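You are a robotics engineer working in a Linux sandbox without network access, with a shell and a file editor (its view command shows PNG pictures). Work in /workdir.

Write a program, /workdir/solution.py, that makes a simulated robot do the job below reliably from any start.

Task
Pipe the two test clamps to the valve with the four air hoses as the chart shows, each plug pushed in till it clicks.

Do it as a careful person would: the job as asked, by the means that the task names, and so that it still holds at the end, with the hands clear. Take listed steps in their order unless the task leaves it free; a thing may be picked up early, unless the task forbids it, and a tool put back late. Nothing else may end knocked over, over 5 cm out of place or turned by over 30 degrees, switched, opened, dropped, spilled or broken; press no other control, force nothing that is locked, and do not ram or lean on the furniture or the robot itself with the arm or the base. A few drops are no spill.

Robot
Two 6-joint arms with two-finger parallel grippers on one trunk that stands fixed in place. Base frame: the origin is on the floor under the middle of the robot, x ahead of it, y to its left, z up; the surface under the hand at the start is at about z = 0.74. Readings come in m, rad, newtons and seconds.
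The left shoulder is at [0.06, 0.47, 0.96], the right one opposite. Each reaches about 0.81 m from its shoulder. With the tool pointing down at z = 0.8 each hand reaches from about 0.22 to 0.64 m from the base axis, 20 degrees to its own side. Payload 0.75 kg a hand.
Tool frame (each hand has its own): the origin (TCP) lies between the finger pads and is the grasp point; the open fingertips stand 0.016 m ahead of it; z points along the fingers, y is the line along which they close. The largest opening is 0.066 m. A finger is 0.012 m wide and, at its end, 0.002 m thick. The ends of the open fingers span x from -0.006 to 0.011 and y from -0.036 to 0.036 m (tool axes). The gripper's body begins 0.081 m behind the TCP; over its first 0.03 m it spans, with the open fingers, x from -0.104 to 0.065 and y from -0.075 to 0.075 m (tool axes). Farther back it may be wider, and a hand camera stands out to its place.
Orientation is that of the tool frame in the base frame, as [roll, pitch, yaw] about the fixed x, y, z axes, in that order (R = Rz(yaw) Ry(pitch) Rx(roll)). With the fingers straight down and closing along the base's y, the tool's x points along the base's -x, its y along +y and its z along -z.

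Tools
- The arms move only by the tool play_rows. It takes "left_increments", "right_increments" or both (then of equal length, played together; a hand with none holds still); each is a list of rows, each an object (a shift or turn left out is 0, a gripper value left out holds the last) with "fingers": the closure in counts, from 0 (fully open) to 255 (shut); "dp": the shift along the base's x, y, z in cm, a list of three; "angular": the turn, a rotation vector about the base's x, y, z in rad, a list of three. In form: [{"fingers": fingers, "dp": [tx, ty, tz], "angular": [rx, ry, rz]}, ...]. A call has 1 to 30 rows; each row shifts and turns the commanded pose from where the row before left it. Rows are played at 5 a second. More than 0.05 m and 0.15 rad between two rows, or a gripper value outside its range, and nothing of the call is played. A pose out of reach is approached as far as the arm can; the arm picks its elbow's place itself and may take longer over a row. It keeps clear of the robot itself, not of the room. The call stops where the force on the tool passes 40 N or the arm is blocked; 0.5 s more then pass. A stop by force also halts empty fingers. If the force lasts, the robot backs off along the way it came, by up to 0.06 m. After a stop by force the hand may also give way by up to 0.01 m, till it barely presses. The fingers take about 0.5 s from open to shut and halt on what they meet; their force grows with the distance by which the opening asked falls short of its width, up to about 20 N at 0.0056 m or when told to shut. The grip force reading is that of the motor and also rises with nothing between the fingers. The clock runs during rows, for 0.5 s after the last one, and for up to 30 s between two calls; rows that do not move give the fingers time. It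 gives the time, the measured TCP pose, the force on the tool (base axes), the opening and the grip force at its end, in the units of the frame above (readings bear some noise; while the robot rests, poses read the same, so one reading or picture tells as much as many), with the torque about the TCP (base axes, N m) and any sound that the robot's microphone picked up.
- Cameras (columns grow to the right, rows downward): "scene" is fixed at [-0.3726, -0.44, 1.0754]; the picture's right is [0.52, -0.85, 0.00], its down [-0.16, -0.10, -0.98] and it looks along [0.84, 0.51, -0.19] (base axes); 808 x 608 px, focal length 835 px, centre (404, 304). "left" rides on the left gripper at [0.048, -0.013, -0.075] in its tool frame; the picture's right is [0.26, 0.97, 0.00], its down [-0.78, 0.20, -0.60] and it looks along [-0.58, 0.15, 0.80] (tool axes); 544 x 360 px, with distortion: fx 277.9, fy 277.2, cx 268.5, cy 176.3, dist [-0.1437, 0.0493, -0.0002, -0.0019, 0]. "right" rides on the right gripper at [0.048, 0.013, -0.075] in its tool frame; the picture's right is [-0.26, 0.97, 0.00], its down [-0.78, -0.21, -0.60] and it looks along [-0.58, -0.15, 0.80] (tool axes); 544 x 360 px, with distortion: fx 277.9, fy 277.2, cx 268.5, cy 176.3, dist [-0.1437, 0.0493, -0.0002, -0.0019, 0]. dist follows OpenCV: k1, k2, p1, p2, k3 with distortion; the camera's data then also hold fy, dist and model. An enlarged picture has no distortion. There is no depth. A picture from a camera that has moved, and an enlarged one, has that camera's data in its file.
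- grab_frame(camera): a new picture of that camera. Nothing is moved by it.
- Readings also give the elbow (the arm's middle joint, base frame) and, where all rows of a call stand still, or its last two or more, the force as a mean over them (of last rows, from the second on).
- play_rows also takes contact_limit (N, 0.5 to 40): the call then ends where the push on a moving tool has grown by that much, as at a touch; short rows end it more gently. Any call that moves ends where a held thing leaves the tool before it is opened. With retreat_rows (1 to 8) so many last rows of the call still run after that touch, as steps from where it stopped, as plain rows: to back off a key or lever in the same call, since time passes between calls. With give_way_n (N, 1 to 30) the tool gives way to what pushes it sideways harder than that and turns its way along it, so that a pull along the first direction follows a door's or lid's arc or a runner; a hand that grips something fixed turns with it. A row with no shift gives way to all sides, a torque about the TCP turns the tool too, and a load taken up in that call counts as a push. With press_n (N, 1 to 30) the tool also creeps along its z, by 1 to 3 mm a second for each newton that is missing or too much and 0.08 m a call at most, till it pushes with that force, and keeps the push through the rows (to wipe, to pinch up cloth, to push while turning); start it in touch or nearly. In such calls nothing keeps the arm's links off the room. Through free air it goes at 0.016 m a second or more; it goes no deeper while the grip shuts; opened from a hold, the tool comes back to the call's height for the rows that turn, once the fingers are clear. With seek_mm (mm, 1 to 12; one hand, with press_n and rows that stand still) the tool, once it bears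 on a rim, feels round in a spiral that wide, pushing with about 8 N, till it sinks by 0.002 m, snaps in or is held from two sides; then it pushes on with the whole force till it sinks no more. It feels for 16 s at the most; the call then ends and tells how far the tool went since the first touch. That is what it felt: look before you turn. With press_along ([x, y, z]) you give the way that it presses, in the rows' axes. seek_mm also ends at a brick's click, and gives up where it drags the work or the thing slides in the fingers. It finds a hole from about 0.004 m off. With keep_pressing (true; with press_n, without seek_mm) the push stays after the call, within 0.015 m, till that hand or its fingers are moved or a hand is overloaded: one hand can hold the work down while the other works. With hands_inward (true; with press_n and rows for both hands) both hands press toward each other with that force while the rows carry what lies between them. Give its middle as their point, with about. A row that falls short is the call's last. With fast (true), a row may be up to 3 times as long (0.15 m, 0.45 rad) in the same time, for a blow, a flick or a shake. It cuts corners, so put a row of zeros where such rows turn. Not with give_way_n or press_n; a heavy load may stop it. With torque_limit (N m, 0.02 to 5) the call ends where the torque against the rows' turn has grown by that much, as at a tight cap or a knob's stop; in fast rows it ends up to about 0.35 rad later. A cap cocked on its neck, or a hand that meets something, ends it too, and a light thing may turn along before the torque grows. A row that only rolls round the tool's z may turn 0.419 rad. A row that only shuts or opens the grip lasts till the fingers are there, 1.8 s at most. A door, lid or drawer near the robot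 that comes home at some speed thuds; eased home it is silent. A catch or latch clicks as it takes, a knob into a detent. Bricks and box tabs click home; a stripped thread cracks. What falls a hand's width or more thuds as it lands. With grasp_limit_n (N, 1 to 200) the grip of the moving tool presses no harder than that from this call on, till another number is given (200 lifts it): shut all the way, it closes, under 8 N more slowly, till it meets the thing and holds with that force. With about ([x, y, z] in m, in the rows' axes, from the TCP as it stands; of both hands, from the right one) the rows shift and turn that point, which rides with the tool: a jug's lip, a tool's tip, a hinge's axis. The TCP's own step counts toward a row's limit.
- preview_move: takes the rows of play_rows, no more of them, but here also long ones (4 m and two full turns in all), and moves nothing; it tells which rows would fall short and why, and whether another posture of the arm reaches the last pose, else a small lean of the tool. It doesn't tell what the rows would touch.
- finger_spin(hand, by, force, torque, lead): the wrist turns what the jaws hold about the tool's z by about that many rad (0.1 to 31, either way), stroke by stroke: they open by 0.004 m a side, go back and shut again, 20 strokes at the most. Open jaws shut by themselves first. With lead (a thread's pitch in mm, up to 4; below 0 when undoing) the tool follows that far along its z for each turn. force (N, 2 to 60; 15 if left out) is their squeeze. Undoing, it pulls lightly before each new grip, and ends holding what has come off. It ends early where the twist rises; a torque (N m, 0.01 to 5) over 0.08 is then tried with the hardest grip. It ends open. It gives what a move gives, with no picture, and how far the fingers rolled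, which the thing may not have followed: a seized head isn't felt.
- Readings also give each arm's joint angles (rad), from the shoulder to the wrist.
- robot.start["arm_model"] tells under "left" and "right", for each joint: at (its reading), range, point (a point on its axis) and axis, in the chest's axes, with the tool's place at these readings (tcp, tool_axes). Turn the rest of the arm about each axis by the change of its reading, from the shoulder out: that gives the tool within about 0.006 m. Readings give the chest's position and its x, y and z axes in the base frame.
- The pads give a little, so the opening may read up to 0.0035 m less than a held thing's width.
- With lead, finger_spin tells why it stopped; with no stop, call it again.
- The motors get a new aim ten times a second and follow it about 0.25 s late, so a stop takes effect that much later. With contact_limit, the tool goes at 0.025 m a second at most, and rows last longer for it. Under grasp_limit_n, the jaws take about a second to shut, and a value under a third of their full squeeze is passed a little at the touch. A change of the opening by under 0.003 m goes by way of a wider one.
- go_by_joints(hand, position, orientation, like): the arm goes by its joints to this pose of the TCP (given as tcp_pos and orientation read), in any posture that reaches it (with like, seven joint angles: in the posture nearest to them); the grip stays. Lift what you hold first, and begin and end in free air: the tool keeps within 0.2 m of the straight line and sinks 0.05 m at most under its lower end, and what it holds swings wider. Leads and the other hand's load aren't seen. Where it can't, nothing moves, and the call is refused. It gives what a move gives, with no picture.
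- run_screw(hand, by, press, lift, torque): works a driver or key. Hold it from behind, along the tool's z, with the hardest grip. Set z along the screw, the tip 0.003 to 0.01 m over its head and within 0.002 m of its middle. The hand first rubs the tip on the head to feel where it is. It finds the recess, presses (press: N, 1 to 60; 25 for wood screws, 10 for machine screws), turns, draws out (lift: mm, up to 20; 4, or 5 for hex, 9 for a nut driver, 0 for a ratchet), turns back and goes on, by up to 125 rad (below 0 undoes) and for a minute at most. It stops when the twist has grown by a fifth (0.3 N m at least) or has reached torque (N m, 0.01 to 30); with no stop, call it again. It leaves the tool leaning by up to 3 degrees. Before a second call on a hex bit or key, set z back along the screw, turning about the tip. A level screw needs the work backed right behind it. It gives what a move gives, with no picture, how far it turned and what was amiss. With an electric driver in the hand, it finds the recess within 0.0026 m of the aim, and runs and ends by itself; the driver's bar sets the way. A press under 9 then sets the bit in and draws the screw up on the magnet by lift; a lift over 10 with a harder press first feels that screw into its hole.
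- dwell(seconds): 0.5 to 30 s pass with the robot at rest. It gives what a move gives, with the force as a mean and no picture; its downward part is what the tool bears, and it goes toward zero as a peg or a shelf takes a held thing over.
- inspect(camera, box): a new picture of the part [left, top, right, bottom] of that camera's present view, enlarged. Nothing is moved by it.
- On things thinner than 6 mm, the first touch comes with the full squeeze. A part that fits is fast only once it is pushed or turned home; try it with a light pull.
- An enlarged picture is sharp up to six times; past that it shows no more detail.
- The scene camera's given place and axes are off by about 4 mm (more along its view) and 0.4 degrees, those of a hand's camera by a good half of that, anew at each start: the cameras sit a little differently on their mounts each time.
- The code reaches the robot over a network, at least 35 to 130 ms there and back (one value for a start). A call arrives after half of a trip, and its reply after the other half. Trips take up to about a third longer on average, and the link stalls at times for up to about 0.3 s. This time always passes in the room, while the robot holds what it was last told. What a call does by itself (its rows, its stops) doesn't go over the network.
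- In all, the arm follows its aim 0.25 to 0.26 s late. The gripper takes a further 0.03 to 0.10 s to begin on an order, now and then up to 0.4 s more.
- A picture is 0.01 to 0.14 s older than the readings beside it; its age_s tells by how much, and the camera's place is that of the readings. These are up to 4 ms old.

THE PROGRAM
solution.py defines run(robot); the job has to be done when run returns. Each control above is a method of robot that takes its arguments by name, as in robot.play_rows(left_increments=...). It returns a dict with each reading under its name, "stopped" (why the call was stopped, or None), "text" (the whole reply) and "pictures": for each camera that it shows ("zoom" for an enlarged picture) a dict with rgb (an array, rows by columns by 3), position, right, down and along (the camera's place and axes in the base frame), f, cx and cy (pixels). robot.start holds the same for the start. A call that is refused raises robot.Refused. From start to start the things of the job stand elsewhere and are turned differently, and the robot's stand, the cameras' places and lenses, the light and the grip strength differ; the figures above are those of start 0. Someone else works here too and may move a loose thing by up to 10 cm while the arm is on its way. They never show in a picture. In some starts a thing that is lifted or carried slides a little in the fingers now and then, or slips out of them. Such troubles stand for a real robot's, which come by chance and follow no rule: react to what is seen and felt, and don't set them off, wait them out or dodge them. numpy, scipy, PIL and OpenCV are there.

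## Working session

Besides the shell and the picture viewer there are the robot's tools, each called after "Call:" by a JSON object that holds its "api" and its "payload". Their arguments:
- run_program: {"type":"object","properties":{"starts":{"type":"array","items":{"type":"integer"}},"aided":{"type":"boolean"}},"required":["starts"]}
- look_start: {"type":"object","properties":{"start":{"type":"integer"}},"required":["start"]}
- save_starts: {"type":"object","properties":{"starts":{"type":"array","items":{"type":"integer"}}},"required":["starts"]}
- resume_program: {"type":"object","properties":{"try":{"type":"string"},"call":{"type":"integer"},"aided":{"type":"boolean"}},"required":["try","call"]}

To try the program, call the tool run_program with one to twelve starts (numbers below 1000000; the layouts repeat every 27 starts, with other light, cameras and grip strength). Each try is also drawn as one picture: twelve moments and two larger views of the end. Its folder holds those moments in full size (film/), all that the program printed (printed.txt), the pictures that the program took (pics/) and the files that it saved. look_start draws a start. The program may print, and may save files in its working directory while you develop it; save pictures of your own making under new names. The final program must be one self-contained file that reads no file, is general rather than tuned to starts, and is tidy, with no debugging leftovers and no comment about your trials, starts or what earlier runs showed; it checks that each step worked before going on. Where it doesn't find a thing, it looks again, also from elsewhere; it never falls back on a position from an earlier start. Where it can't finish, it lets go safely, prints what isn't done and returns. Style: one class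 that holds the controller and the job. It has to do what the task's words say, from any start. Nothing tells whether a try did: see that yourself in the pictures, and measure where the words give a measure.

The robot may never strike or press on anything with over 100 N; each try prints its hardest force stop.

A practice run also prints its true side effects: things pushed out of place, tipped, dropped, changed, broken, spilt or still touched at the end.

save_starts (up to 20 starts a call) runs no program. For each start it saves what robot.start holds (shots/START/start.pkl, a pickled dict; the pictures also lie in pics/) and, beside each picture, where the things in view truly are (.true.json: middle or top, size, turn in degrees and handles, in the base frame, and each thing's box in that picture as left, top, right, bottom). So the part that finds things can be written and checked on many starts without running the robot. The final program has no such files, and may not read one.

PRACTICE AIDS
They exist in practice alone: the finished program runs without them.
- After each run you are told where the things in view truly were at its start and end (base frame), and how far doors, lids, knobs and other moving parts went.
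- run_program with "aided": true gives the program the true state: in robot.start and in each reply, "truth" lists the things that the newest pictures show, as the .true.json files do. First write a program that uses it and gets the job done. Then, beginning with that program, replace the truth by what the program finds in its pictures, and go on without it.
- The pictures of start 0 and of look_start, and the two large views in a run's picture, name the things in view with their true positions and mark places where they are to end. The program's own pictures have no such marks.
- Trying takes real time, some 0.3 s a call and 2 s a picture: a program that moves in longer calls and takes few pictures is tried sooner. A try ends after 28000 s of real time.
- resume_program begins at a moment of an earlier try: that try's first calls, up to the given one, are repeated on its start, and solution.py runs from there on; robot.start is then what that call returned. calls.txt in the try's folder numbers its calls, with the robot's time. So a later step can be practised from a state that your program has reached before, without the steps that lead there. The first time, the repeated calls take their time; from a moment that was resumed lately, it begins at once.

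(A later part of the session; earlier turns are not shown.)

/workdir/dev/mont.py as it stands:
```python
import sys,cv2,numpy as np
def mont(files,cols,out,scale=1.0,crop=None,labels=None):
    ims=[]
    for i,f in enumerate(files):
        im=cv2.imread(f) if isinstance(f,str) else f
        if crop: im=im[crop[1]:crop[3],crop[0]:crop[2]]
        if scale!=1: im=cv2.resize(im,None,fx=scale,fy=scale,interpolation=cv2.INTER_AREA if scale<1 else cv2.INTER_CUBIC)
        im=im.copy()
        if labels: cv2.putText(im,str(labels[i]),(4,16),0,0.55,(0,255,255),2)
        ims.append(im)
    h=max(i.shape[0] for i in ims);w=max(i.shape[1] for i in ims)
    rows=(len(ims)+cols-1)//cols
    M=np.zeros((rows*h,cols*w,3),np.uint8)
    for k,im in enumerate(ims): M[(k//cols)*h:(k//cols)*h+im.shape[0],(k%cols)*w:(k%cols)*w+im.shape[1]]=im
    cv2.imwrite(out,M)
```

View /workdir/runs/004_start0/film.png

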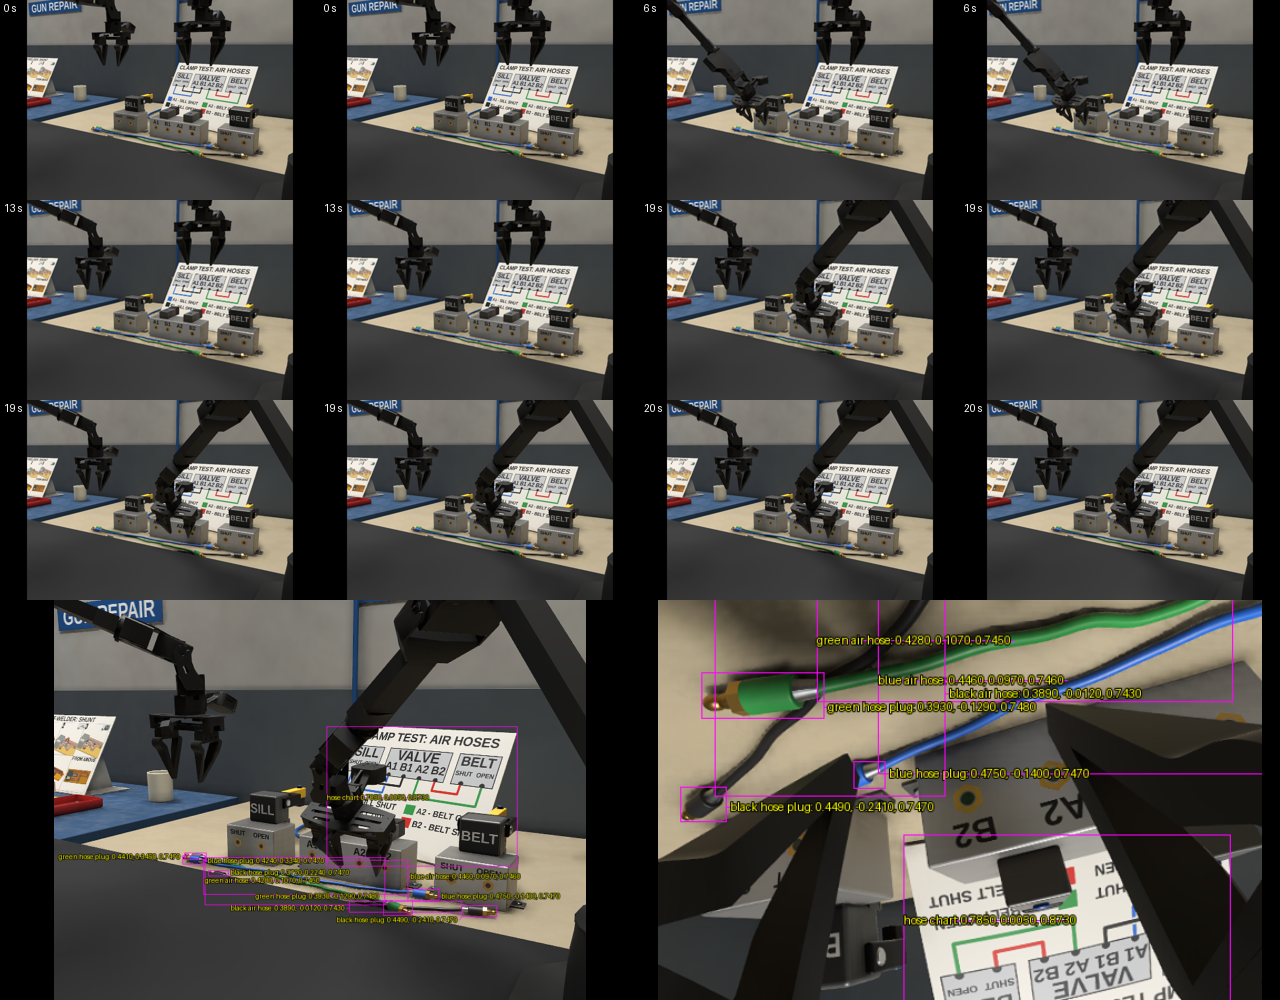

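```bash
cd /workdir; cat runs/004_start0/pics/006_zoom.json; echo; cat runs/004_start0/pics/017_zoom.json; python3 -c "
import sys; sys.path.insert(0,'dev')
from mont import mont
import cv2
fs=['runs/004_start0/pics/%s_zoom.png'%s for s in ('006','008','017')]
print([cv2.imread(f).shape for f in fs])
mont(fs,2,'tmp/a.png')"
```

```text
{"position": [0.3175, 0.1919, 0.8563], "right": [-0.213, 0.9689, -0.1258], "down": [0.3743, 0.1998, 0.9055], "along": [0.9026, 0.1458, -0.4052], "f": 807.5, "cx": 266.6, "cy": 228.3, "age_s": 0.096}
{"position": [-0.3726, -0.44, 1.0754], "right": [0.5211, -0.8535, 0.0], "down": [-0.1584, -0.0967, -0.9826], "along": [0.8387, 0.512, -0.1856], "f": 3374.3, "cx": -387.8, "cy": -326.2, "age_s": 0.101}[(358, 544, 3), (358, 544, 3), (608, 808, 3)]
```

View /workdir/tmp/a.png

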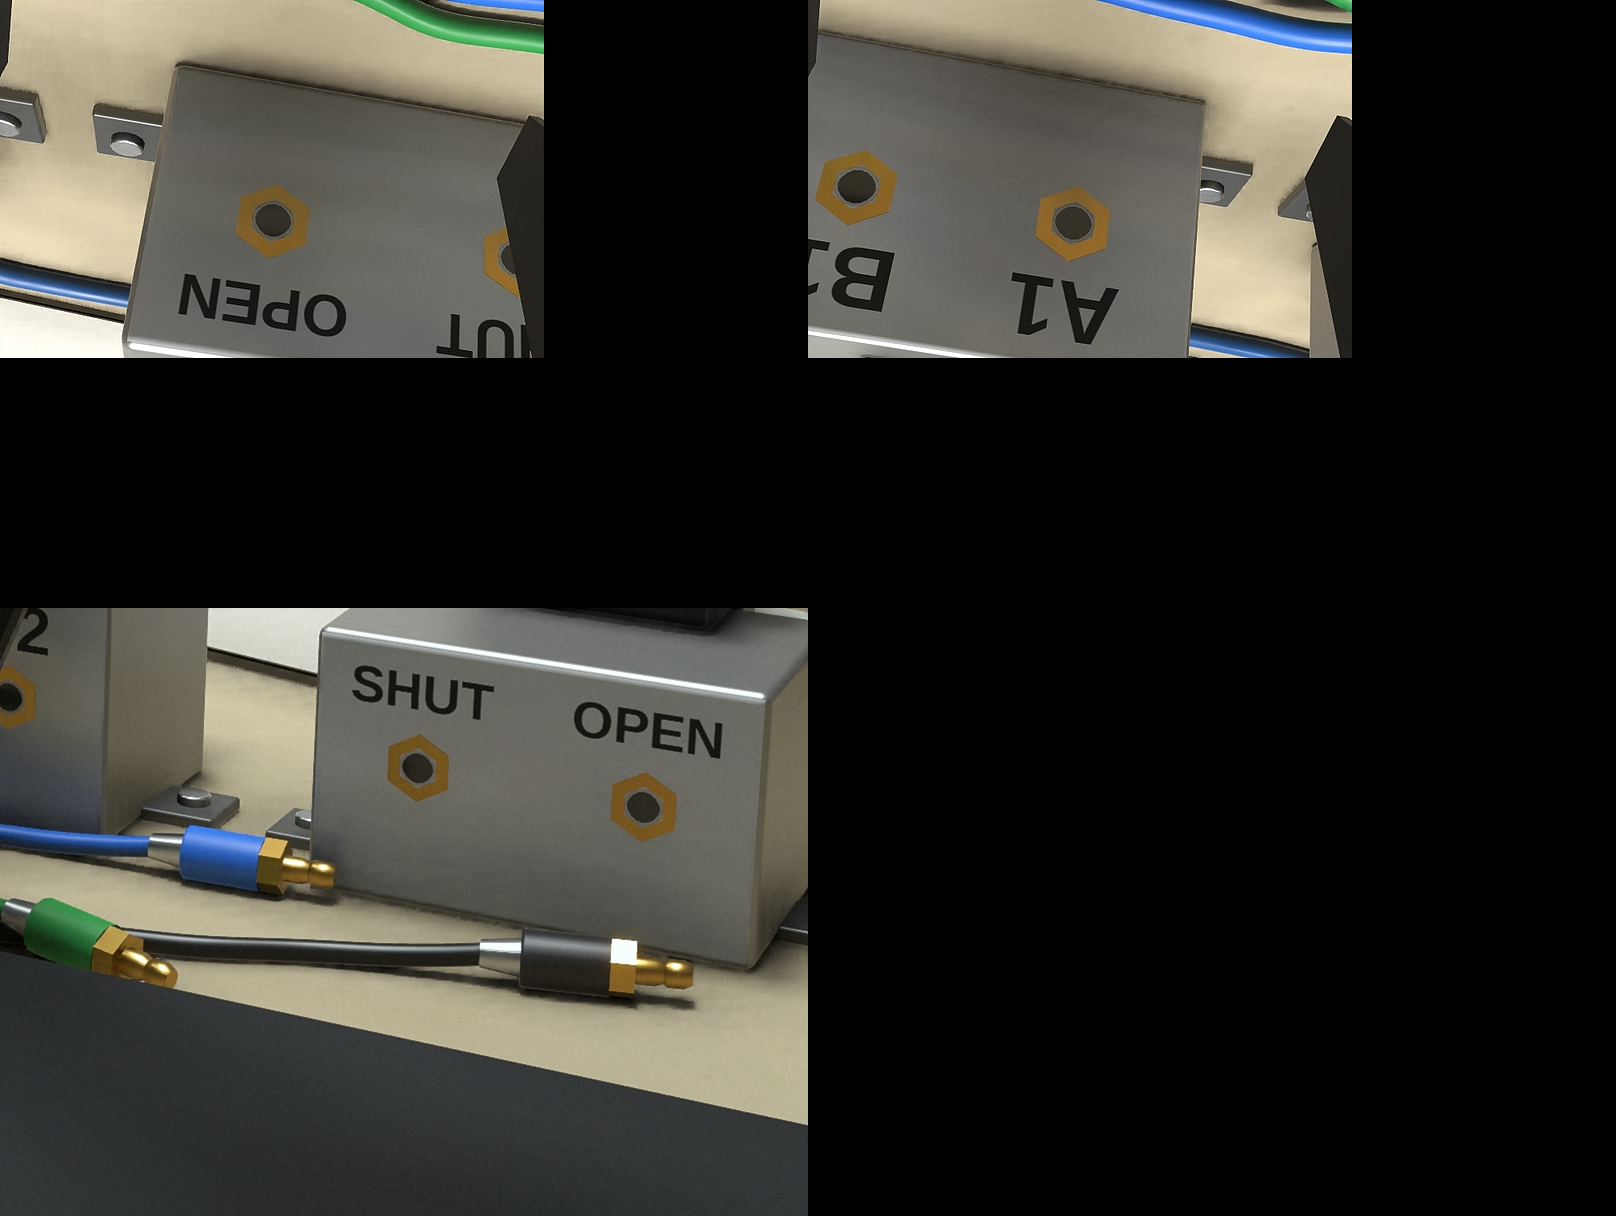

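```bash
cd /workdir; cat > dev/lab.py <<'E'
import numpy as np, pickle, os, time, cv2
from scipy.spatial.transform import Rotation as Rot
R0=np.diag([-1.,1,-1])
def ori(h,t,r=0):
    return Rot.from_euler('z',h,degrees=True).as_matrix()@Rot.from_euler('x',r,degrees=True).as_matrix()@Rot.from_euler('y',-t,degrees=True).as_matrix()@R0
def rv(R): return Rot.from_matrix(R).as_rotvec()
def ex(w): return Rot.from_rotvec(w).as_matrix()
J6=[0,1,3,4,5,6]
class Kin:
    def __init__(s,m,chest=(0,0,0.96)):
        s.q0=np.array(m['at'])[J6]; s.pt=np.array(m['point'])[J6]+chest; a=np.array(m['axis'])[J6]; s.ax=a/np.linalg.norm(a,axis=1)[:,None]
        s.tcp=np.array(m['tcp'])+chest; s.R=Rot.from_matrix(np.array(m['tool_axes']).T).as_matrix(); s.rng=np.array(m['range'])[J6]
    def fk(s,q):
        R=np.eye(3);t=np.zeros(3);A=[];P=[]
        for i in range(6):
            A.append(R@s.ax[i]);P.append(R@s.pt[i]+t)
            Ri=ex(s.ax[i]*(q[i]-s.q0[i])); t=t+R@(s.pt[i]-Ri@s.pt[i]); R=R@Ri
        p=R@s.tcp+t; A=np.array(A);P=np.array(P)
        return p,R@s.R,np.vstack([np.cross(A,p-P).T,A.T])
    def ik(s,p,R,q):
        q=np.array(q,float)
        for _ in range(40):
            p1,R1,J=s.fk(q); e=np.r_[p-p1,rv(R@R1.T)]
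            if np.abs(e).max()<1e-6: break
            d=np.linalg.solve(J.T@J+1e-6*np.eye(6),J.T@e); q+=d*min(1,0.4/np.abs(d).max())
        return q
class Lab:
    def __init__(s,robot):
        s.robot=robot; s.r=robot.start; s.log=[dict(robot.start)]
        s.cmd={h:s.pose(h) for h in ('left','right')}
    def pose(s,h): return np.array(s.r[h+'_tcp_pos']),Rot.from_euler('xyz',s.r[h+'_orientation']).as_matrix()
    def rec(s,r,**k):
        d=dict(r); d.update(k); d['cmd']=dict(s.cmd); s.log.append(d)
        if 'left_tcp_pos' in r: s.r=r
        return r
    def go(s,h,p,R,f=None,step=0.03,wait=2,quiet=False,**kw):
        p0,Ra=s.cmd[h]; p=np.array(p,float); d=p-p0; w=rv(R@Ra.T)
        n=int(max(1,np.ceil(np.linalg.norm(d)/step),np.ceil(np.linalg.norm(w)/0.12)))
        rows=[{'dp':list(d*100/n),'angular':list(w/n)} for _ in range(n)]+[{'dp':[0,0,0]} for _ in range(wait)]
        if f is not None: rows[0]['fingers']=f
        r=s.robot.play_rows(**{h+'_increments':rows},**kw); s.cmd[h]=(p,R); s.rec(r,hand=h)
        pm,Rm=s.pose(h)
        if not quiet: print(h,'t',r['time'],np.round(pm,4),'err',np.round((pm-p)*1000,1),'deg',np.round(np.degrees(rv(Rm@R.T)),2),'F',r.get(h+'_mean force',r[h+'_contact_force']),'gap',r[h+'_finger_gap'],r[h+'_gripper_force'],r['stopped'],{k:v for k,v in r.items() if 'sound' in k or 'hear' in k})
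        return r
    def grab(s,c):
        r=s.robot.grab_frame(camera=c); s.rec(r,cam=c,state={k:v for k,v in s.r.items() if k!='pictures'}); return r['pictures'][c]
    def zoom(s,c,box):
        r=s.robot.inspect(camera=c,box=box); s.rec(r,cam=c,state={k:v for k,v in s.r.items() if k!='pictures'}); return r['pictures']['zoom']
    def save(s): pickle.dump(s.log,open('log.pkl','wb'))
E
cat > solution.py <<'E'
import sys; sys.path.insert(0,'/workdir/dev')
from lab import *
def run(robot):
    L=Lab(robot)
    for h,s in (('left',1),('right',-1)):
        o='right' if h=='left' else 'left'
        L.go(o,[0.28,-s*0.36,1.05],ori(0,0),quiet=True)
        L.go(h,[0.30,s*0.15,1.05],ori(0,0),quiet=True)
        for p,a in [((0.30,0.15,1.0),(0,0)),((0.40,0.1,1.0),(0,-15)),((0.33,0.22,0.93),(0,0)),((0.33,0.08,0.93),(0,0)),((0.33,0.08,0.90),(0,20)),((0.30,0.2,0.88),(0,20)),
                    ((0.40,0.15,0.95),(45,10)),((0.40,0.15,0.95),(90,20)),((0.40,0.25,0.92),(90,20)),((0.38,0.15,0.95),(-45,10)),((0.40,0.2,0.95),(-90,20)),((0.40,0.1,0.92),(-90,20)),((0.33,0.22,0.93),(0,0))]:
            t=time.time()
            L.go(h,[p[0],s*p[1],p[2]],ori(s*a[0],a[1]),quiet=True); L.grab(h)
        base=np.array([0.36,s*0.15,0.85]); R=ori(0,20)
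        L.go(h,base,R)
        for ax in range(3):
            for d in [2,4,6,8,10,8,6,4,2,0,-2,-4,-6,-8,-10,-5,0]:
                p=base.copy();p[ax]+=d/1000; L.go(h,p,R,quiet=(h=='right'),wait=0)
        L.go(h,[0.30,s*0.15,1.05],ori(0,0),quiet=True)
    L.save()
E
```

```text
(no output)
```

Call:
{"api": "run_program", "payload": {"starts": [0,2,29], "aided": true}}

```text
start 0: the program ran to its end; ended at 169 s after 162 calls; force stops 0; side effects: none; picture: runs/005_start0/film.png
truly, at the start (base frame, m): blue air hose middle [0.446, 0.097, 0.746]; blue hose plug middle [0.424, 0.334, 0.747], turned 7.0 degrees; blue hose plug middle [0.475, -0.14, 0.747], turned -176.0 degrees; black air hose middle [0.389, -0.012, 0.743]; black hose plug middle [0.372, 0.224, 0.747], turned -2.0 degrees; black hose plug middle [0.449, -0.241, 0.747], turned -166.0 degrees; green air hose middle [0.428, 0.107, 0.745]; green hose plug middle [0.441, 0.345, 0.747], turned 5.0 degrees; green hose plug middle [0.393, -0.129, 0.748], turned 166.0 degrees; red air hose middle [0.3, -0.13, 0.743]; red hose plug middle [0.329, -0.366, 0.747], turned -174.0 degrees
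truly, at the end (base frame, m): blue air hose middle [0.446, 0.097, 0.746]; blue hose plug middle [0.424, 0.334, 0.747], turned 7.0 degrees; blue hose plug middle [0.475, -0.14, 0.747], turned -176.0 degrees; black air hose middle [0.389, -0.012, 0.743]; black hose plug middle [0.372, 0.224, 0.747], turned -2.0 degrees; black hose plug middle [0.449, -0.241, 0.747], turned -166.0 degrees; green air hose middle [0.428, 0.107, 0.745]; green hose plug middle [0.441, 0.345, 0.747], turned 5.0 degrees; green hose plug middle [0.393, -0.129, 0.748], turned 166.0 degrees; red air hose middle [0.3, -0.13, 0.743]; red hose plug middle [0.329, -0.366, 0.747], turned -174.0 degrees
-3.4, 5.4, 0.8] gap 0.0659 0.0 None {}
left t 66.3 [0.3593 0.1463 0.8537] err [-0.7  1.3  3.7] deg [ 0.08 -0.28 -0.29] F [-0.1, -1.1, 1.5] gap 0.0659 0.0 None {}
left t 67.2 [0.3587 0.1513 0.8496] err [-1.3  1.3 -0.4] deg [ 0.36  0.12 -0.13] F [2.3, -3.5, 0.6] gap 0.0659 0.1 None {}
left t 68.0 [0.3589 0.1519 0.8494] err [-1.1  1.9 -2.6] deg [ 0.46  0.12 -0.21] F [1.6, -3.3, 0.1] gap 0.0659 0.1 None {}
left t 68.8 [0.3588 0.1522 0.8493] err [-1.2  2.2 -4.7] deg [ 0.46  0.12 -0.32] F [2.4, -3.7, -2.0] gap 0.0659 0.1 None {}
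left t 69.6 [0.3577 0.1535 0.849 ] err [-2.3  3.5 -7. ] deg [ 0.84  0.4  -0.36] F [0.9, -1.0, -2.6] gap 0.0659 0.0 None {}
left t 70.5 [0.3575 0.1542 0.849 ] err [-2.5  4.2 -9. ] deg [ 1.06  0.46 -0.23] F [3.4, -1.9, -2.6] gap 0.0659 0.0 None {}
left t 71.3 [0.3568 0.155  0.8491] err [ -3.2   5.  -10.9] deg [ 1.33  0.68 -0.25] F [1.8, -2.3, -3.3] gap 0.0659 0.0 None {}
left t 72.1 [0.3568 0.155  0.8493] err [-3.2  5.  -8.7] deg [ 1.33  0.68 -0.13] F [2.3, -3.0, -2.6] gap 0.0659 0.0 None {}
left t 72.9 [0.3569 0.1548 0.8495] err [-3.1  4.8 -6.5] deg [ 1.22  0.68 -0.17] F [2.1, -3.1, -1.0] gap 0.0659 0.0 None {}
left t 73.8 [0.3573 0.1542 0.8496] err [-2.7  4.2 -4.4] deg [ 1.    0.52 -0.13] F [2.2, -2.5, -1.8] gap 0.0659 0.1 None {}
left t 74.6 [0.358  0.153  0.8498] err [-2.   3.  -2.2] deg [ 0.68  0.29 -0.13] F [2.0, -2.0, -1.0] gap 0.0659 0.0 None {}
left t 75.4 [0.3583 0.1521 0.8501] err [-1.7  2.1  0.1] deg [ 0.36  0.12 -0.08] F [2.6, -2.1, 0.3] gap 0.0659 0.0 None {}
left t 76.2 [0.3586 0.1516 0.8499] err [-1.4  1.6  1.9] deg [ 0.19  0.   -0.25] F [1.3, -1.0, 1.5] gap 0.0659 0.0 None {}
left t 77.1 [0.3593 0.1506 0.8503] err [-0.7  0.6  4.3] deg [-0.02 -0.17 -0.33] F [1.0, -1.7, 0.9] gap 0.0659 0.2 None {}
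left t 77.9 [0.3592 0.1508 0.8494] err [-0.8  0.8  5.4] deg [-0.19 -0.28 -0.16] F [1.5, -1.8, 1.5] gap 0.0659 0.0 None {}
left t 78.7 [0.3593 0.1508 0.8489] err [-0.7  0.8  6.9] deg [-0.3 -0.4 -0.2] F [0.5, -2.2, 2.4] gap 0.0659 0.0 None {}
left t 79.5 [0.3596 0.1508 0.8474] err [-0.4  0.8  7.4] deg [-0.41 -0.45 -0.24] F [0.2, -2.3, 2.5] gap 0.0659 0.1 None {}
left t 80.4 [0.3587 0.1515 0.8464] err [-1.3  1.5  1.4] deg [-0.19 -0.4  -0.39] F [-0.2, -0.3, -0.3] gap 0.0659 0.0 None {}
left t 81.2 [0.3574 0.1534 0.846 ] err [-2.6  3.4 -4. ] deg [ 0.36  0.06 -0.36] F [-0.6, 1.4, -1.7] gap 0.0659 0.0 None {}
right t 123.9 [ 0.359  -0.1558  0.853 ] err [-1.  -5.8  3. ] deg [-0.09  0.    0.35] F [-1.71, -3.06, 0.96] gap 0.0659 0.0 None {}

start 2: the program ran to its end; ended at 170 s after 162 calls; force stops 0; side effects: none; picture: runs/005_start2/film.png
truly, at the start (base frame, m): blue air hose middle [0.46, -0.048, 0.743]; blue hose plug middle [0.462, 0.19, 0.747], turned 1.0 degrees; blue hose plug middle [0.468, -0.286, 0.747], turned -179.0 degrees; black air hose middle [0.403, -0.021, 0.743]; black hose plug middle [0.416, 0.217, 0.747], turned -2.0 degrees; black hose plug middle [0.403, -0.259, 0.747], turned 178.0 degrees; green air hose middle [0.365, 0.105, 0.743]; green hose plug middle [0.382, 0.342, 0.747], turned -3.0 degrees; green hose plug middle [0.359, -0.133, 0.747], turned 177.0 degrees; red air hose middle [0.322, -0.042, 0.743]; red hose plug middle [0.331, 0.196, 0.747], turned -1.0 degrees; red hose plug middle [0.324, -0.28, 0.747], turned 179.0 degrees
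truly, at the end (base frame, m): blue air hose middle [0.46, -0.048, 0.743]; blue hose plug middle [0.462, 0.19, 0.747], turned 1.0 degrees; blue hose plug middle [0.468, -0.286, 0.747], turned -179.0 degrees; black air hose middle [0.403, -0.021, 0.743]; black hose plug middle [0.416, 0.217, 0.747], turned -2.0 degrees; black hose plug middle [0.403, -0.259, 0.747], turned 178.0 degrees; green air hose middle [0.365, 0.105, 0.743]; green hose plug middle [0.382, 0.342, 0.747], turned -3.0 degrees; green hose plug middle [0.359, -0.133, 0.747], turned 177.0 degrees; red air hose middle [0.322, -0.042, 0.743]; red hose plug middle [0.331, 0.196, 0.747], turned -1.0 degrees; red hose plug middle [0.324, -0.28, 0.747], turned 179.0 degrees
 -0.11 -0.2 ] F [-2.6, 5.5, 0.4] gap 0.066 0.0 None {}
left t 66.8 [0.3595 0.1451 0.8524] err [-0.5  0.1  2.4] deg [-0.25 -0.23 -0.11] F [0.8, -0.9, 0.8] gap 0.066 0.0 None {}
left t 67.7 [0.3564 0.1504 0.8469] err [-3.6  0.4 -3.1] deg [ 0.25  0.4  -0.12] F [2.4, -4.0, 0.4] gap 0.066 0.0 None {}
left t 68.5 [0.3564 0.1513 0.8465] err [-3.6  1.3 -5.5] deg [ 0.41  0.4  -0.29] F [1.9, -3.2, -1.1] gap 0.066 0.1 None {}
left t 69.4 [0.3563 0.1528 0.8462] err [-3.7  2.8 -7.8] deg [ 0.63  0.57 -0.38] F [0.6, -1.0, -2.6] gap 0.066 0.1 None {}
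left t 70.2 [0.3564 0.1536 0.8462] err [-3.6  3.6 -9.8] deg [ 0.84  0.69 -0.31] F [1.7, -1.5, -3.6] gap 0.066 0.1 None {}
left t 71.1 [0.356  0.1541 0.8464] err [ -4.    4.1 -11.6] deg [ 1.06  0.8  -0.23] F [0.3, -1.4, -4.3] gap 0.066 0.1 None {}
left t 71.9 [0.3557 0.1545 0.8482] err [ -4.3   4.5 -11.8] deg [ 1.06  0.8  -0.12] F [1.4, -1.8, -3.0] gap 0.066 0.1 None {}
left t 72.7 [0.3557 0.1545 0.8484] err [-4.3  4.5 -9.6] deg [ 1.06  0.8  -0.12] F [1.6, -3.9, -2.6] gap 0.066 0.0 None {}
left t 73.5 [0.3558 0.154  0.8484] err [-4.2  4.  -7.6] deg [ 0.84  0.69 -0.19] F [3.2, -4.6, -0.8] gap 0.066 0.1 None {}
left t 74.4 [0.3566 0.1531 0.8484] err [-3.4  3.1 -5.6] deg [ 0.63  0.57 -0.27] F [1.6, -3.4, -1.4] gap 0.066 0.0 None {}
left t 75.2 [0.3568 0.1528 0.8484] err [-3.2  2.8 -3.6] deg [ 0.57  0.52 -0.29] F [2.4, -4.1, -0.6] gap 0.066 0.1 None {}
left t 76.0 [0.3572 0.1526 0.8486] err [-2.8  2.6 -1.4] deg [ 0.3   0.29 -0.21] F [1.7, -3.5, 0.2] gap 0.066 0.0 None {}
left t 76.9 [0.3573 0.1525 0.8481] err [-2.7  2.5  0.1] deg [ 0.19  0.18 -0.14] F [1.9, -2.4, 0.3] gap 0.066 0.1 None {}
left t 77.8 [0.358  0.1516 0.8482] err [-2.   1.6  2.2] deg [-0.09  0.   -0.12] F [-0.1, -0.8, 1.4] gap 0.066 0.0 None {}
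left t 78.6 [0.3584 0.151  0.8483] err [-1.6  1.   4.3] deg [-0.3  -0.11 -0.2 ] F [2.1, -2.1, 2.2] gap 0.066 0.0 None {}
left t 79.4 [0.3591 0.1508 0.8483] err [-0.9  0.8  6.3] deg [-0.57 -0.28 -0.18] F [-0.4, -0.7, 2.6] gap 0.066 0.2 None {}
left t 80.3 [0.3592 0.1504 0.8468] err [-0.8  0.4  6.8] deg [-0.57 -0.4  -0.18] F [0.8, -1.5, 1.6] gap 0.066 0.1 None {}
left t 81.1 [0.3584 0.1517 0.8464] err [-1.6  1.7  1.4] deg [-0.3  -0.11 -0.09] F [0.2, 0.7, -0.2] gap 0.066 0.2 None {}
left t 81.9 [0.3567 0.1538 0.846 ] err [-3.3  3.8 -4. ] deg [ 0.36  0.4  -0.08] F [0.1, 0.4, -1.9] gap 0.066 0.0 None {}
right t 124.6 [ 0.3576 -0.1556  0.854 ] err [-2.4 -5.6  4. ] deg [ 0.3  -0.4   0.13] F [-0.89, -1.44, 1.4] gap 0.066 0.1 None {}

start 29: the program ran to its end; ended at 168 s after 162 calls; force stops 0; side effects: none; picture: runs/005_start29/film.png
truly, at the start (base frame, m): blue air hose middle [0.46, -0.048, 0.743]; blue hose plug middle [0.462, 0.19, 0.747], turned 1.0 degrees; blue hose plug middle [0.468, -0.286, 0.747], turned -179.0 degrees; black air hose middle [0.403, -0.021, 0.743]; black hose plug middle [0.416, 0.217, 0.747], turned -1.0 degrees; black hose plug middle [0.403, -0.259, 0.747], turned 178.0 degrees; green air hose middle [0.365, 0.105, 0.743]; green hose plug middle [0.382, 0.342, 0.747], turned -3.0 degrees; green hose plug middle [0.359, -0.133, 0.747], turned 177.0 degrees; red air hose middle [0.322, -0.042, 0.743]; red hose plug middle [0.331, 0.196, 0.747], turned -1.0 degrees; red hose plug middle [0.324, -0.28, 0.747], turned 179.0 degrees
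truly, at the end (base frame, m): blue air hose middle [0.46, -0.048, 0.743]; blue hose plug middle [0.462, 0.19, 0.747], turned 1.0 degrees; blue hose plug middle [0.468, -0.286, 0.747], turned -179.0 degrees; black air hose middle [0.403, -0.021, 0.743]; black hose plug middle [0.416, 0.217, 0.747], turned -1.0 degrees; black hose plug middle [0.403, -0.259, 0.747], turned 178.0 degrees; green air hose middle [0.365, 0.105, 0.743]; green hose plug middle [0.382, 0.342, 0.747], turned -3.0 degrees; green hose plug middle [0.359, -0.133, 0.747], turned 177.0 degrees; red air hose middle [0.322, -0.042, 0.743]; red hose plug middle [0.331, 0.196, 0.747], turned -1.0 degrees; red hose plug middle [0.324, -0.28, 0.747], turned 179.0 degrees
2.4, 5.2, -0.1] gap 0.0659 0.1 None {}
left t 66.2 [0.3583 0.1458 0.8512] err [-1.7  0.8  1.2] deg [-0.02 -0.45 -0.33] F [1.4, -1.7, 1.3] gap 0.0659 0.1 None {}
left t 67.0 [0.3577 0.1516 0.8472] err [-2.3  1.6 -2.8] deg [ 0.46 -0.11 -0.15] F [2.6, -3.5, -0.1] gap 0.0659 0.0 None {}
left t 67.8 [0.3575 0.152  0.8469] err [-2.5  2.  -5.1] deg [ 0.57  0.   -0.28] F [3.1, -4.2, -1.3] gap 0.0659 0.1 None {}
left t 68.6 [0.3572 0.1523 0.8466] err [-2.8  2.3 -7.4] deg [ 0.68  0.11 -0.36] F [1.6, -4.1, -2.6] gap 0.0659 0.0 None {}
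left t 69.5 [0.3566 0.1533 0.8466] err [-3.4  3.3 -9.4] deg [ 0.95  0.28 -0.38] F [1.8, -2.8, -2.6] gap 0.0659 0.0 None {}
left t 70.3 [0.356  0.1538 0.8474] err [ -4.    3.8 -10.6] deg [ 1.06  0.4  -0.34] F [1.9, -1.6, -2.0] gap 0.0659 0.0 None {}
left t 71.1 [0.3556 0.1545 0.8486] err [ -4.4   4.5 -11.4] deg [ 1.11  0.51 -0.32] F [0.4, -1.2, -2.8] gap 0.0659 0.0 None {}
left t 72.0 [0.3557 0.1545 0.8489] err [-4.3  4.5 -9.1] deg [ 1.11  0.51 -0.32] F [2.0, -3.1, -1.8] gap 0.0659 0.1 None {}
left t 72.8 [0.3559 0.1542 0.849 ] err [-4.1  4.2 -7. ] deg [ 1.    0.4  -0.36] F [1.4, -1.8, -2.0] gap 0.0659 0.0 None {}
left t 73.6 [0.3567 0.1533 0.8493] err [-3.3  3.3 -4.7] deg [ 0.73  0.17 -0.34] F [2.0, -3.4, -0.1] gap 0.0659 0.0 None {}
left t 74.4 [0.3572 0.1525 0.8492] err [-2.8  2.5 -2.8] deg [ 0.57  0.06 -0.29] F [1.6, -2.2, 0.0] gap 0.0659 0.1 None {}
left t 75.2 [0.3577 0.1517 0.8494] err [-2.3  1.7 -0.6] deg [ 0.25 -0.23 -0.29] F [1.0, -2.0, 1.5] gap 0.0659 0.0 None {}
left t 76.1 [0.3582 0.1512 0.8495] err [-1.8  1.2  1.5] deg [-0.03 -0.4  -0.22] F [0.7, -1.3, 1.3] gap 0.0659 0.0 None {}
left t 76.9 [0.3583 0.1512 0.849 ] err [-1.7  1.2  3. ] deg [-0.09 -0.51 -0.24] F [1.5, -2.0, 1.8] gap 0.0659 0.0 None {}
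left t 77.7 [0.3587 0.1507 0.8489] err [-1.3  0.7  4.9] deg [-0.3  -0.63 -0.2 ] F [1.4, -0.3, 1.6] gap 0.0659 0.0 None {}
left t 78.6 [0.359  0.1501 0.8478] err [-1.   0.1  5.8] deg [-0.46 -0.74 -0.38] F [0.0, -0.9, 1.1] gap 0.0659 0.0 None {}
left t 79.4 [0.3593 0.1498 0.8464] err [-0.7 -0.2  6.4] deg [-0.46 -0.74 -0.26] F [1.3, -0.8, 2.0] gap 0.0659 0.0 None {}
left t 80.2 [0.3591 0.1507 0.8461] err [-0.9  0.7  1.1] deg [-0.25 -0.63 -0.3 ] F [-0.2, 0.4, 0.8] gap 0.0659 0.0 None {}
left t 81.1 [0.3577 0.1526 0.8456] err [-2.3  2.6 -4.4] deg [ 0.35 -0.17 -0.36] F [0.8, -0.7, -1.6] gap 0.0659 0.1 None {}
right t 123.2 [ 0.3573 -0.1556  0.8529] err [-2.7 -5.6  2.9] deg [0.19 0.12 0.16] F [-1.29, -1.9, 1.13] gap 0.0659 0.0 None {}
```

```bash
ls /workdir/runs
```

```text
002_start1
004_start0
005_start0
005_start2
005_start29
```

```bash
cd /workdir; cat > dev/an1.py <<'E'
import sys; sys.path.insert(0,'/workdir/dev')
from lab import *
np.set_printoptions(precision=2,suppress=True,linewidth=160)
for run in ['005_start0','005_start2','005_start29']:
  log=pickle.load(open(f'runs/{run}/log.pkl','rb'))
  for h in ('left','right'):
    K=Kin(log[0]['arm_model'][h]); E=[];T=[];DQ=[];FE=[];qp=None
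    for d in log[1:]:
        if d.get('hand')!=h: continue
        q=np.array(d[h+'_joint angles'])[J6]; p,R,J=K.fk(q)
        Rm=Rot.from_euler('xyz',d[h+'_orientation']).as_matrix()
        FE.append(np.r_[(p-d[h+'_tcp_pos'])*1000,np.degrees(rv(R@Rm.T))])
        qc=K.ik(*d['cmd'][h],q); E.append(qc-q); T.append(J.T@np.r_[d.get(h+'_mean force',d[h+'_contact_force']),d[h+'_moment']])
        DQ.append(q-qp if qp is not None else q*0); qp=q
    E,T,DQ,FE=map(np.array,(E,T,DQ,FE))
    print(run,h,'fk err max',np.abs(FE).max(0))
    print('  K',np.array([-np.polyfit(E[:,j],T[:,j],1)[0] for j in range(6)]))
    print('  lag+ mrad',np.array([1000*np.median(E[DQ[:,j]>0.02,j]) for j in range(6)]),'lag-',np.array([1000*np.median(E[DQ[:,j]<-0.02,j]) for j in range(6)]))
    if run=='005_start0' and h=='left':
        for e,dq in list(zip(E,DQ))[:33]: print('    ',np.round(e*1000,1),np.round(dq*1000,0))
E
python3 dev/an1.py
```

```text
005_start0 left fk err max [0.56 0.73 0.59 0.15 0.12 0.21]
  K [ 14.99   7.1  125.97  -3.96 -17.97   0.22]
  lag+ mrad [ 1.49 13.15 -2.65  5.64  2.59  3.02] lag- [ -4.89 -12.59  -8.96   3.28  -1.16   3.79]
     [ -4.8 -21.7 -13.8   3.6   4.6  -5.6] [ 0.  0.  0. -0.  0.  0.]
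     [-4.8 -6.4 -2.4  3.7  3.8 -5.7] [   0.   -2.  138.    0. -162.    0.]
     [-0.1  9.4 -9.1  8.4  5.5 -4.6] [-175.  553. -878.  185.  501. -124.]
     [  1.9 -10.6 -14.9  -4.4   4.7   5.9] [ -12. -584. 1182. -177. -758.  -68.]
     [ -3.8  19.9 -26.3   2.7  13.5  -2.8] [ 224.  303. -487.   -7.  156.  227.]
     [ -0.5 -27.3  -2.9   7.7  -1.2   0.2] [ 125.  -17.  230. -375. -308.  307.]
     [ -9.6  -9.1  -1.5   5.3 -11.1  -0.8] [ -80. -318.  527.  -61. -230.   26.]
     [-11.6  16.9 -21.7  16.6  -0.7  -3.6] [-173.  299. -757.  244.  597.  355.]
     [ -7.3   1.8   0.1  21.  -16.4   7.6] [  18.  204. -306.  -56.  363.  757.]
     [-12.6 -35.3   5.1  15.2 -15.6  -7.9] [-143. -183.  465.  -31. -278.  -63.]
     [  5.5   0.9 -17.5 -16.    3.5   9.3] [   64.  -166.    83.   297.  -359. -2359.]
     [  8.6 -26.5  14.8 -15.6 -25.5  10.1] [ -253.   -33.    86.   344.   -12. -1184.]
     [ 17.    5.7  -7.9 -25.1 -26.6  24.5] [ 182.  186. -201.  -27.  -51.  185.]
     [ -0.1 -13.6  -3.9   0.6   7.7   5.9] [  38. -272.  349. -333.  119. 1749.]
     [  3.1  17.7 -18.3   1.3  -1.6   7.5] [ 194.  201.   26. -421. -400.  483.]
     [ -1.   18.8 -22.4   2.9   1.    1.9] [ 0.  2. -1.  0. -2.  0.]
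     [ -1.1  20.9 -25.6   4.5   1.6  -2.6] [-4.  1. -2.  0.  0. -1.]
     [ -3.1  20.  -26.8   6.1   2.2  -4.2] [-2.  4. -4.  0.  0. -4.]
     [ -2.1  21.1 -27.    7.7   2.8  -2.7] [-5.  2. -5.  0.  0. -7.]
     [ -3.1  21.2 -27.3   7.4   3.5  -3.3] [-3.  3. -5.  2.  0. -5.]
     [  0.9  18.1 -22.    5.7   2.8   2.3] [0. 0. 0. 0. 0. 0.]
     [  4.9  15.  -14.8   4.1   2.2   5.8] [ 0.  0. -2.  0.  0.  2.]
     [  3.9  11.9 -11.6   2.5   1.6   4.4] [5. 0. 2. 0. 0. 7.]
     [ 5.   8.8 -6.4  0.9  2.   4.9] [ 3.  0.  0.  0. -1.  5.]
     [ 2.1  5.7 -3.3  2.3  1.4  3.5] [ 7.  0.  2. -3.  0.  7.]
     [ 2.2  2.7 -5.3  0.7  0.9  4.1] [4. 0. 7. 0. 0. 5.]
     [ 4.3 -0.3 -5.2  1.1  0.4  5.7] [ 2.  0.  5. -2.  0.  4.]
     [ 5.5 -3.3 -3.3  1.6 -0.   6.3] [ 3.  0.  3. -2.  0.  5.]
     [ 2.7 -6.3 -4.3  2.  -0.5  4.9] [ 7.  0.  6. -2.  0.  7.]
     [ 2.9 -7.3 -4.4  1.5 -0.9  7.5] [ 4. -2.  5. -1.  0.  3.]
     [ -1.6   0.2 -16.7   5.4   0.2   0.5] [-6.  0.  0.  0.  0. -7.]
     [ -1.9   7.7 -22.3   6.3   1.4  -1.5] [-10.   0.  -7.   3.   0. -12.]
     [ -0.9   3.5 -15.3   5.5  -2.1   0. ] [-4.  0.  0.  0.  0. -3.]
005_start0 right fk err max [0.81 0.7  0.7  0.13 0.1  0.15]
  K [ 14.17   8.35  79.97  -3.13 -21.93   0.34]
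  lag+ mrad [ 2.71 15.23 -1.76  2.68  4.9   5.28] lag- [ -0.82 -15.13 -12.4    0.83  -3.72   2.15]
005_start2 left fk err max [0.88 0.65 0.77 0.16 0.14 0.14]
  K [ 21.25  10.74 101.11  -6.11 -22.82   0.49]
  lag+ mrad [ 3.09 14.96 -0.89  0.35  6.58  4.59] lag- [ -8.38  -9.74 -19.66  -2.09  -4.25   0.76]
005_start2 right fk err max [0.8  0.78 0.74 0.16 0.12 0.21]
  K [ 17.21  10.91  65.08  -7.1  -13.5    0.16]
  lag+ mrad [ 3.68 19.56 -8.7   2.44  0.67  5.33] lag- [ -3.71  -8.06 -11.78  -1.82  -3.88   6.94]
005_start29 left fk err max [0.68 0.75 0.77 0.17 0.11 0.21]
  K [18.04 14.36 66.51 -2.28 -6.47 -0.66]
  lag+ mrad [0.28 8.85 0.28 2.45 3.91 2.05] lag- [ -4.62 -15.71  -5.98   2.48  -1.     1.56]
005_start29 right fk err max [0.6  0.58 0.57 0.14 0.13 0.16]
  K [ 15.92  12.65  86.91  -4.49 -20.29  -0.8 ]
  lag+ mrad [ 3.61 19.3  -7.82  0.42  7.76  4.69] lag- [ -2.16 -10.67 -20.38  -4.37   0.14   1.98]
```

```bash
cd /workdir; cat > dev/an1.py <<'E'
import sys; sys.path.insert(0,'/workdir/dev')
from lab import *
import matplotlib; matplotlib.use('Agg'); import matplotlib.pyplot as plt
np.set_printoptions(precision=2,suppress=True,linewidth=160)
fig,ax=plt.subplots(4,6,figsize=(18,11))
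for run in ['005_start0','005_start2']:
  log=pickle.load(open(f'runs/{run}/log.pkl','rb'))
  for h in ('left','right'):
    K=Kin(log[0]['arm_model'][h]); E=[];T=[];DQ=[];FE=[];qp=None;Q=[]
    Rs=Rot.from_euler('xyz',log[0][h+'_orientation']).as_matrix()
    for d in log[1:]:
        if d.get('hand')!=h: continue
        q=np.array(d[h+'_joint angles'])[J6]; p,R,J=K.fk(q)
        pc,Rc=d['cmd'][h]
        qc=K.ik(pc,Rc,q); E.append(qc-q); T.append(J.T@np.r_[d.get(h+'_mean force',d[h+'_contact_force']),d[h+'_moment']]);Q.append(q)
        DQ.append(q-qp if qp is not None else q*0); qp=q
    E,T,DQ,Q=map(np.array,(E,T,DQ,Q))
    r=(run=='005_start2')*2+(h=='right')
    for j in range(6):
        ax[r,j].plot(E[15:-2,j]*1000,T[15:-2,j],'.-',lw=.3); ax[r,j].scatter(E[:15,j]*1000,T[:15,j],c=np.where(DQ[:15,j]>0,'r','g')); ax[r,j].grid()
plt.tight_layout(); plt.savefig('tmp/a.png',dpi=80)
E
python3 dev/an1.py
```

```text
Traceback (most recent call last):
  File "/workdir/dev/an1.py", line 3, in <module>
    import matplotlib; matplotlib.use('Agg'); import matplotlib.pyplot as plt
    ^^^^^^^^^^^^^^^^^
ModuleNotFoundError: No module named 'matplotlib'
```

View /workdir/tmp/a.png

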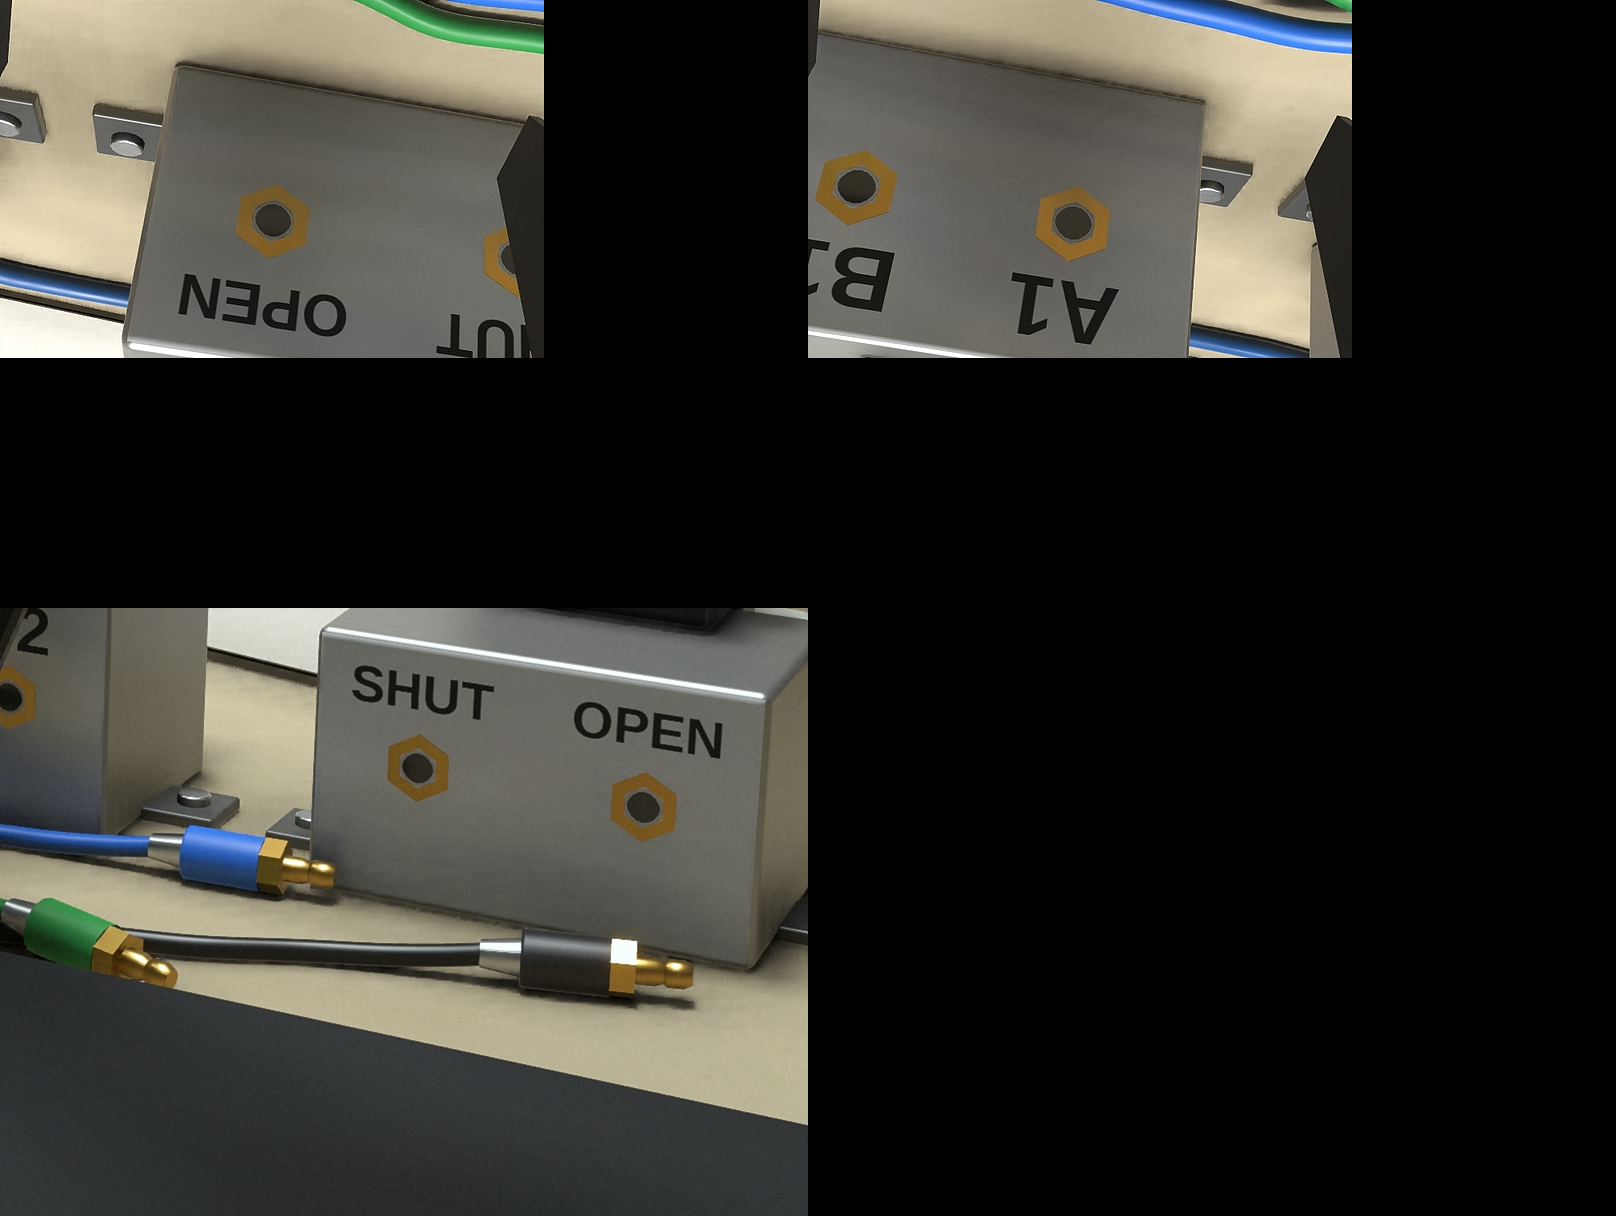

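```bash
cd /workdir; cat > dev/plot.py <<'E'
import cv2,numpy as np
def plot(series,w=260,h=200,title=''):
    im=np.full((h,w,3),255,np.uint8)
    X=np.concatenate([s[0] for s in series]);Y=np.concatenate([s[1] for s in series])
    x0,x1,y0,y1=X.min(),X.max()+1e-9,Y.min(),Y.max()+1e-9
    f=lambda x,y:(int(10+(x-x0)/(x1-x0)*(w-20)),int(h-18-(y-y0)/(y1-y0)*(h-36)))
    cv2.line(im,f(0,y0),f(0,y1),(200,200,200));cv2.line(im,f(x0,0),f(x1,0),(200,200,200))
    for x,y,c,line in series:
        P=[f(a,b) for a,b in zip(x,y)]
        for i,p in enumerate(P):
            cv2.circle(im,p,2,c,-1)
            if line and i: cv2.line(im,P[i-1],p,c,1)
    cv2.putText(im,f'{title} y {y0:.3g}..{y1:.3g}',(2,12),0,0.4,(0,0,0));cv2.putText(im,f'x {x0:.3g}..{x1:.3g}',(2,h-3),0,0.4,(0,0,0))
    cv2.rectangle(im,(0,0),(w-1,h-1),(0,0,0)); return im
E
sed -i 's/^import matplotlib.*/from plot import plot; from mont import mont; ims=[]/; /^fig,ax/d; s/^        ax\[r,j\].*/        m=DQ[:15,j]>0; ims.append(plot([(E[15:-2,j]*1000,T[15:-2,j],(255,150,0),1),(E[:15,j][m]*1000,T[:15,j][m],(0,0,255),0),(E[:15,j][~m]*1000,T[:15,j][~m],(0,160,0),0)]))/; s/^plt.tight.*/mont(ims,6,"tmp\/p1.png")/' dev/an1.py; python3 dev/an1.py
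```

```text
(no output)
```

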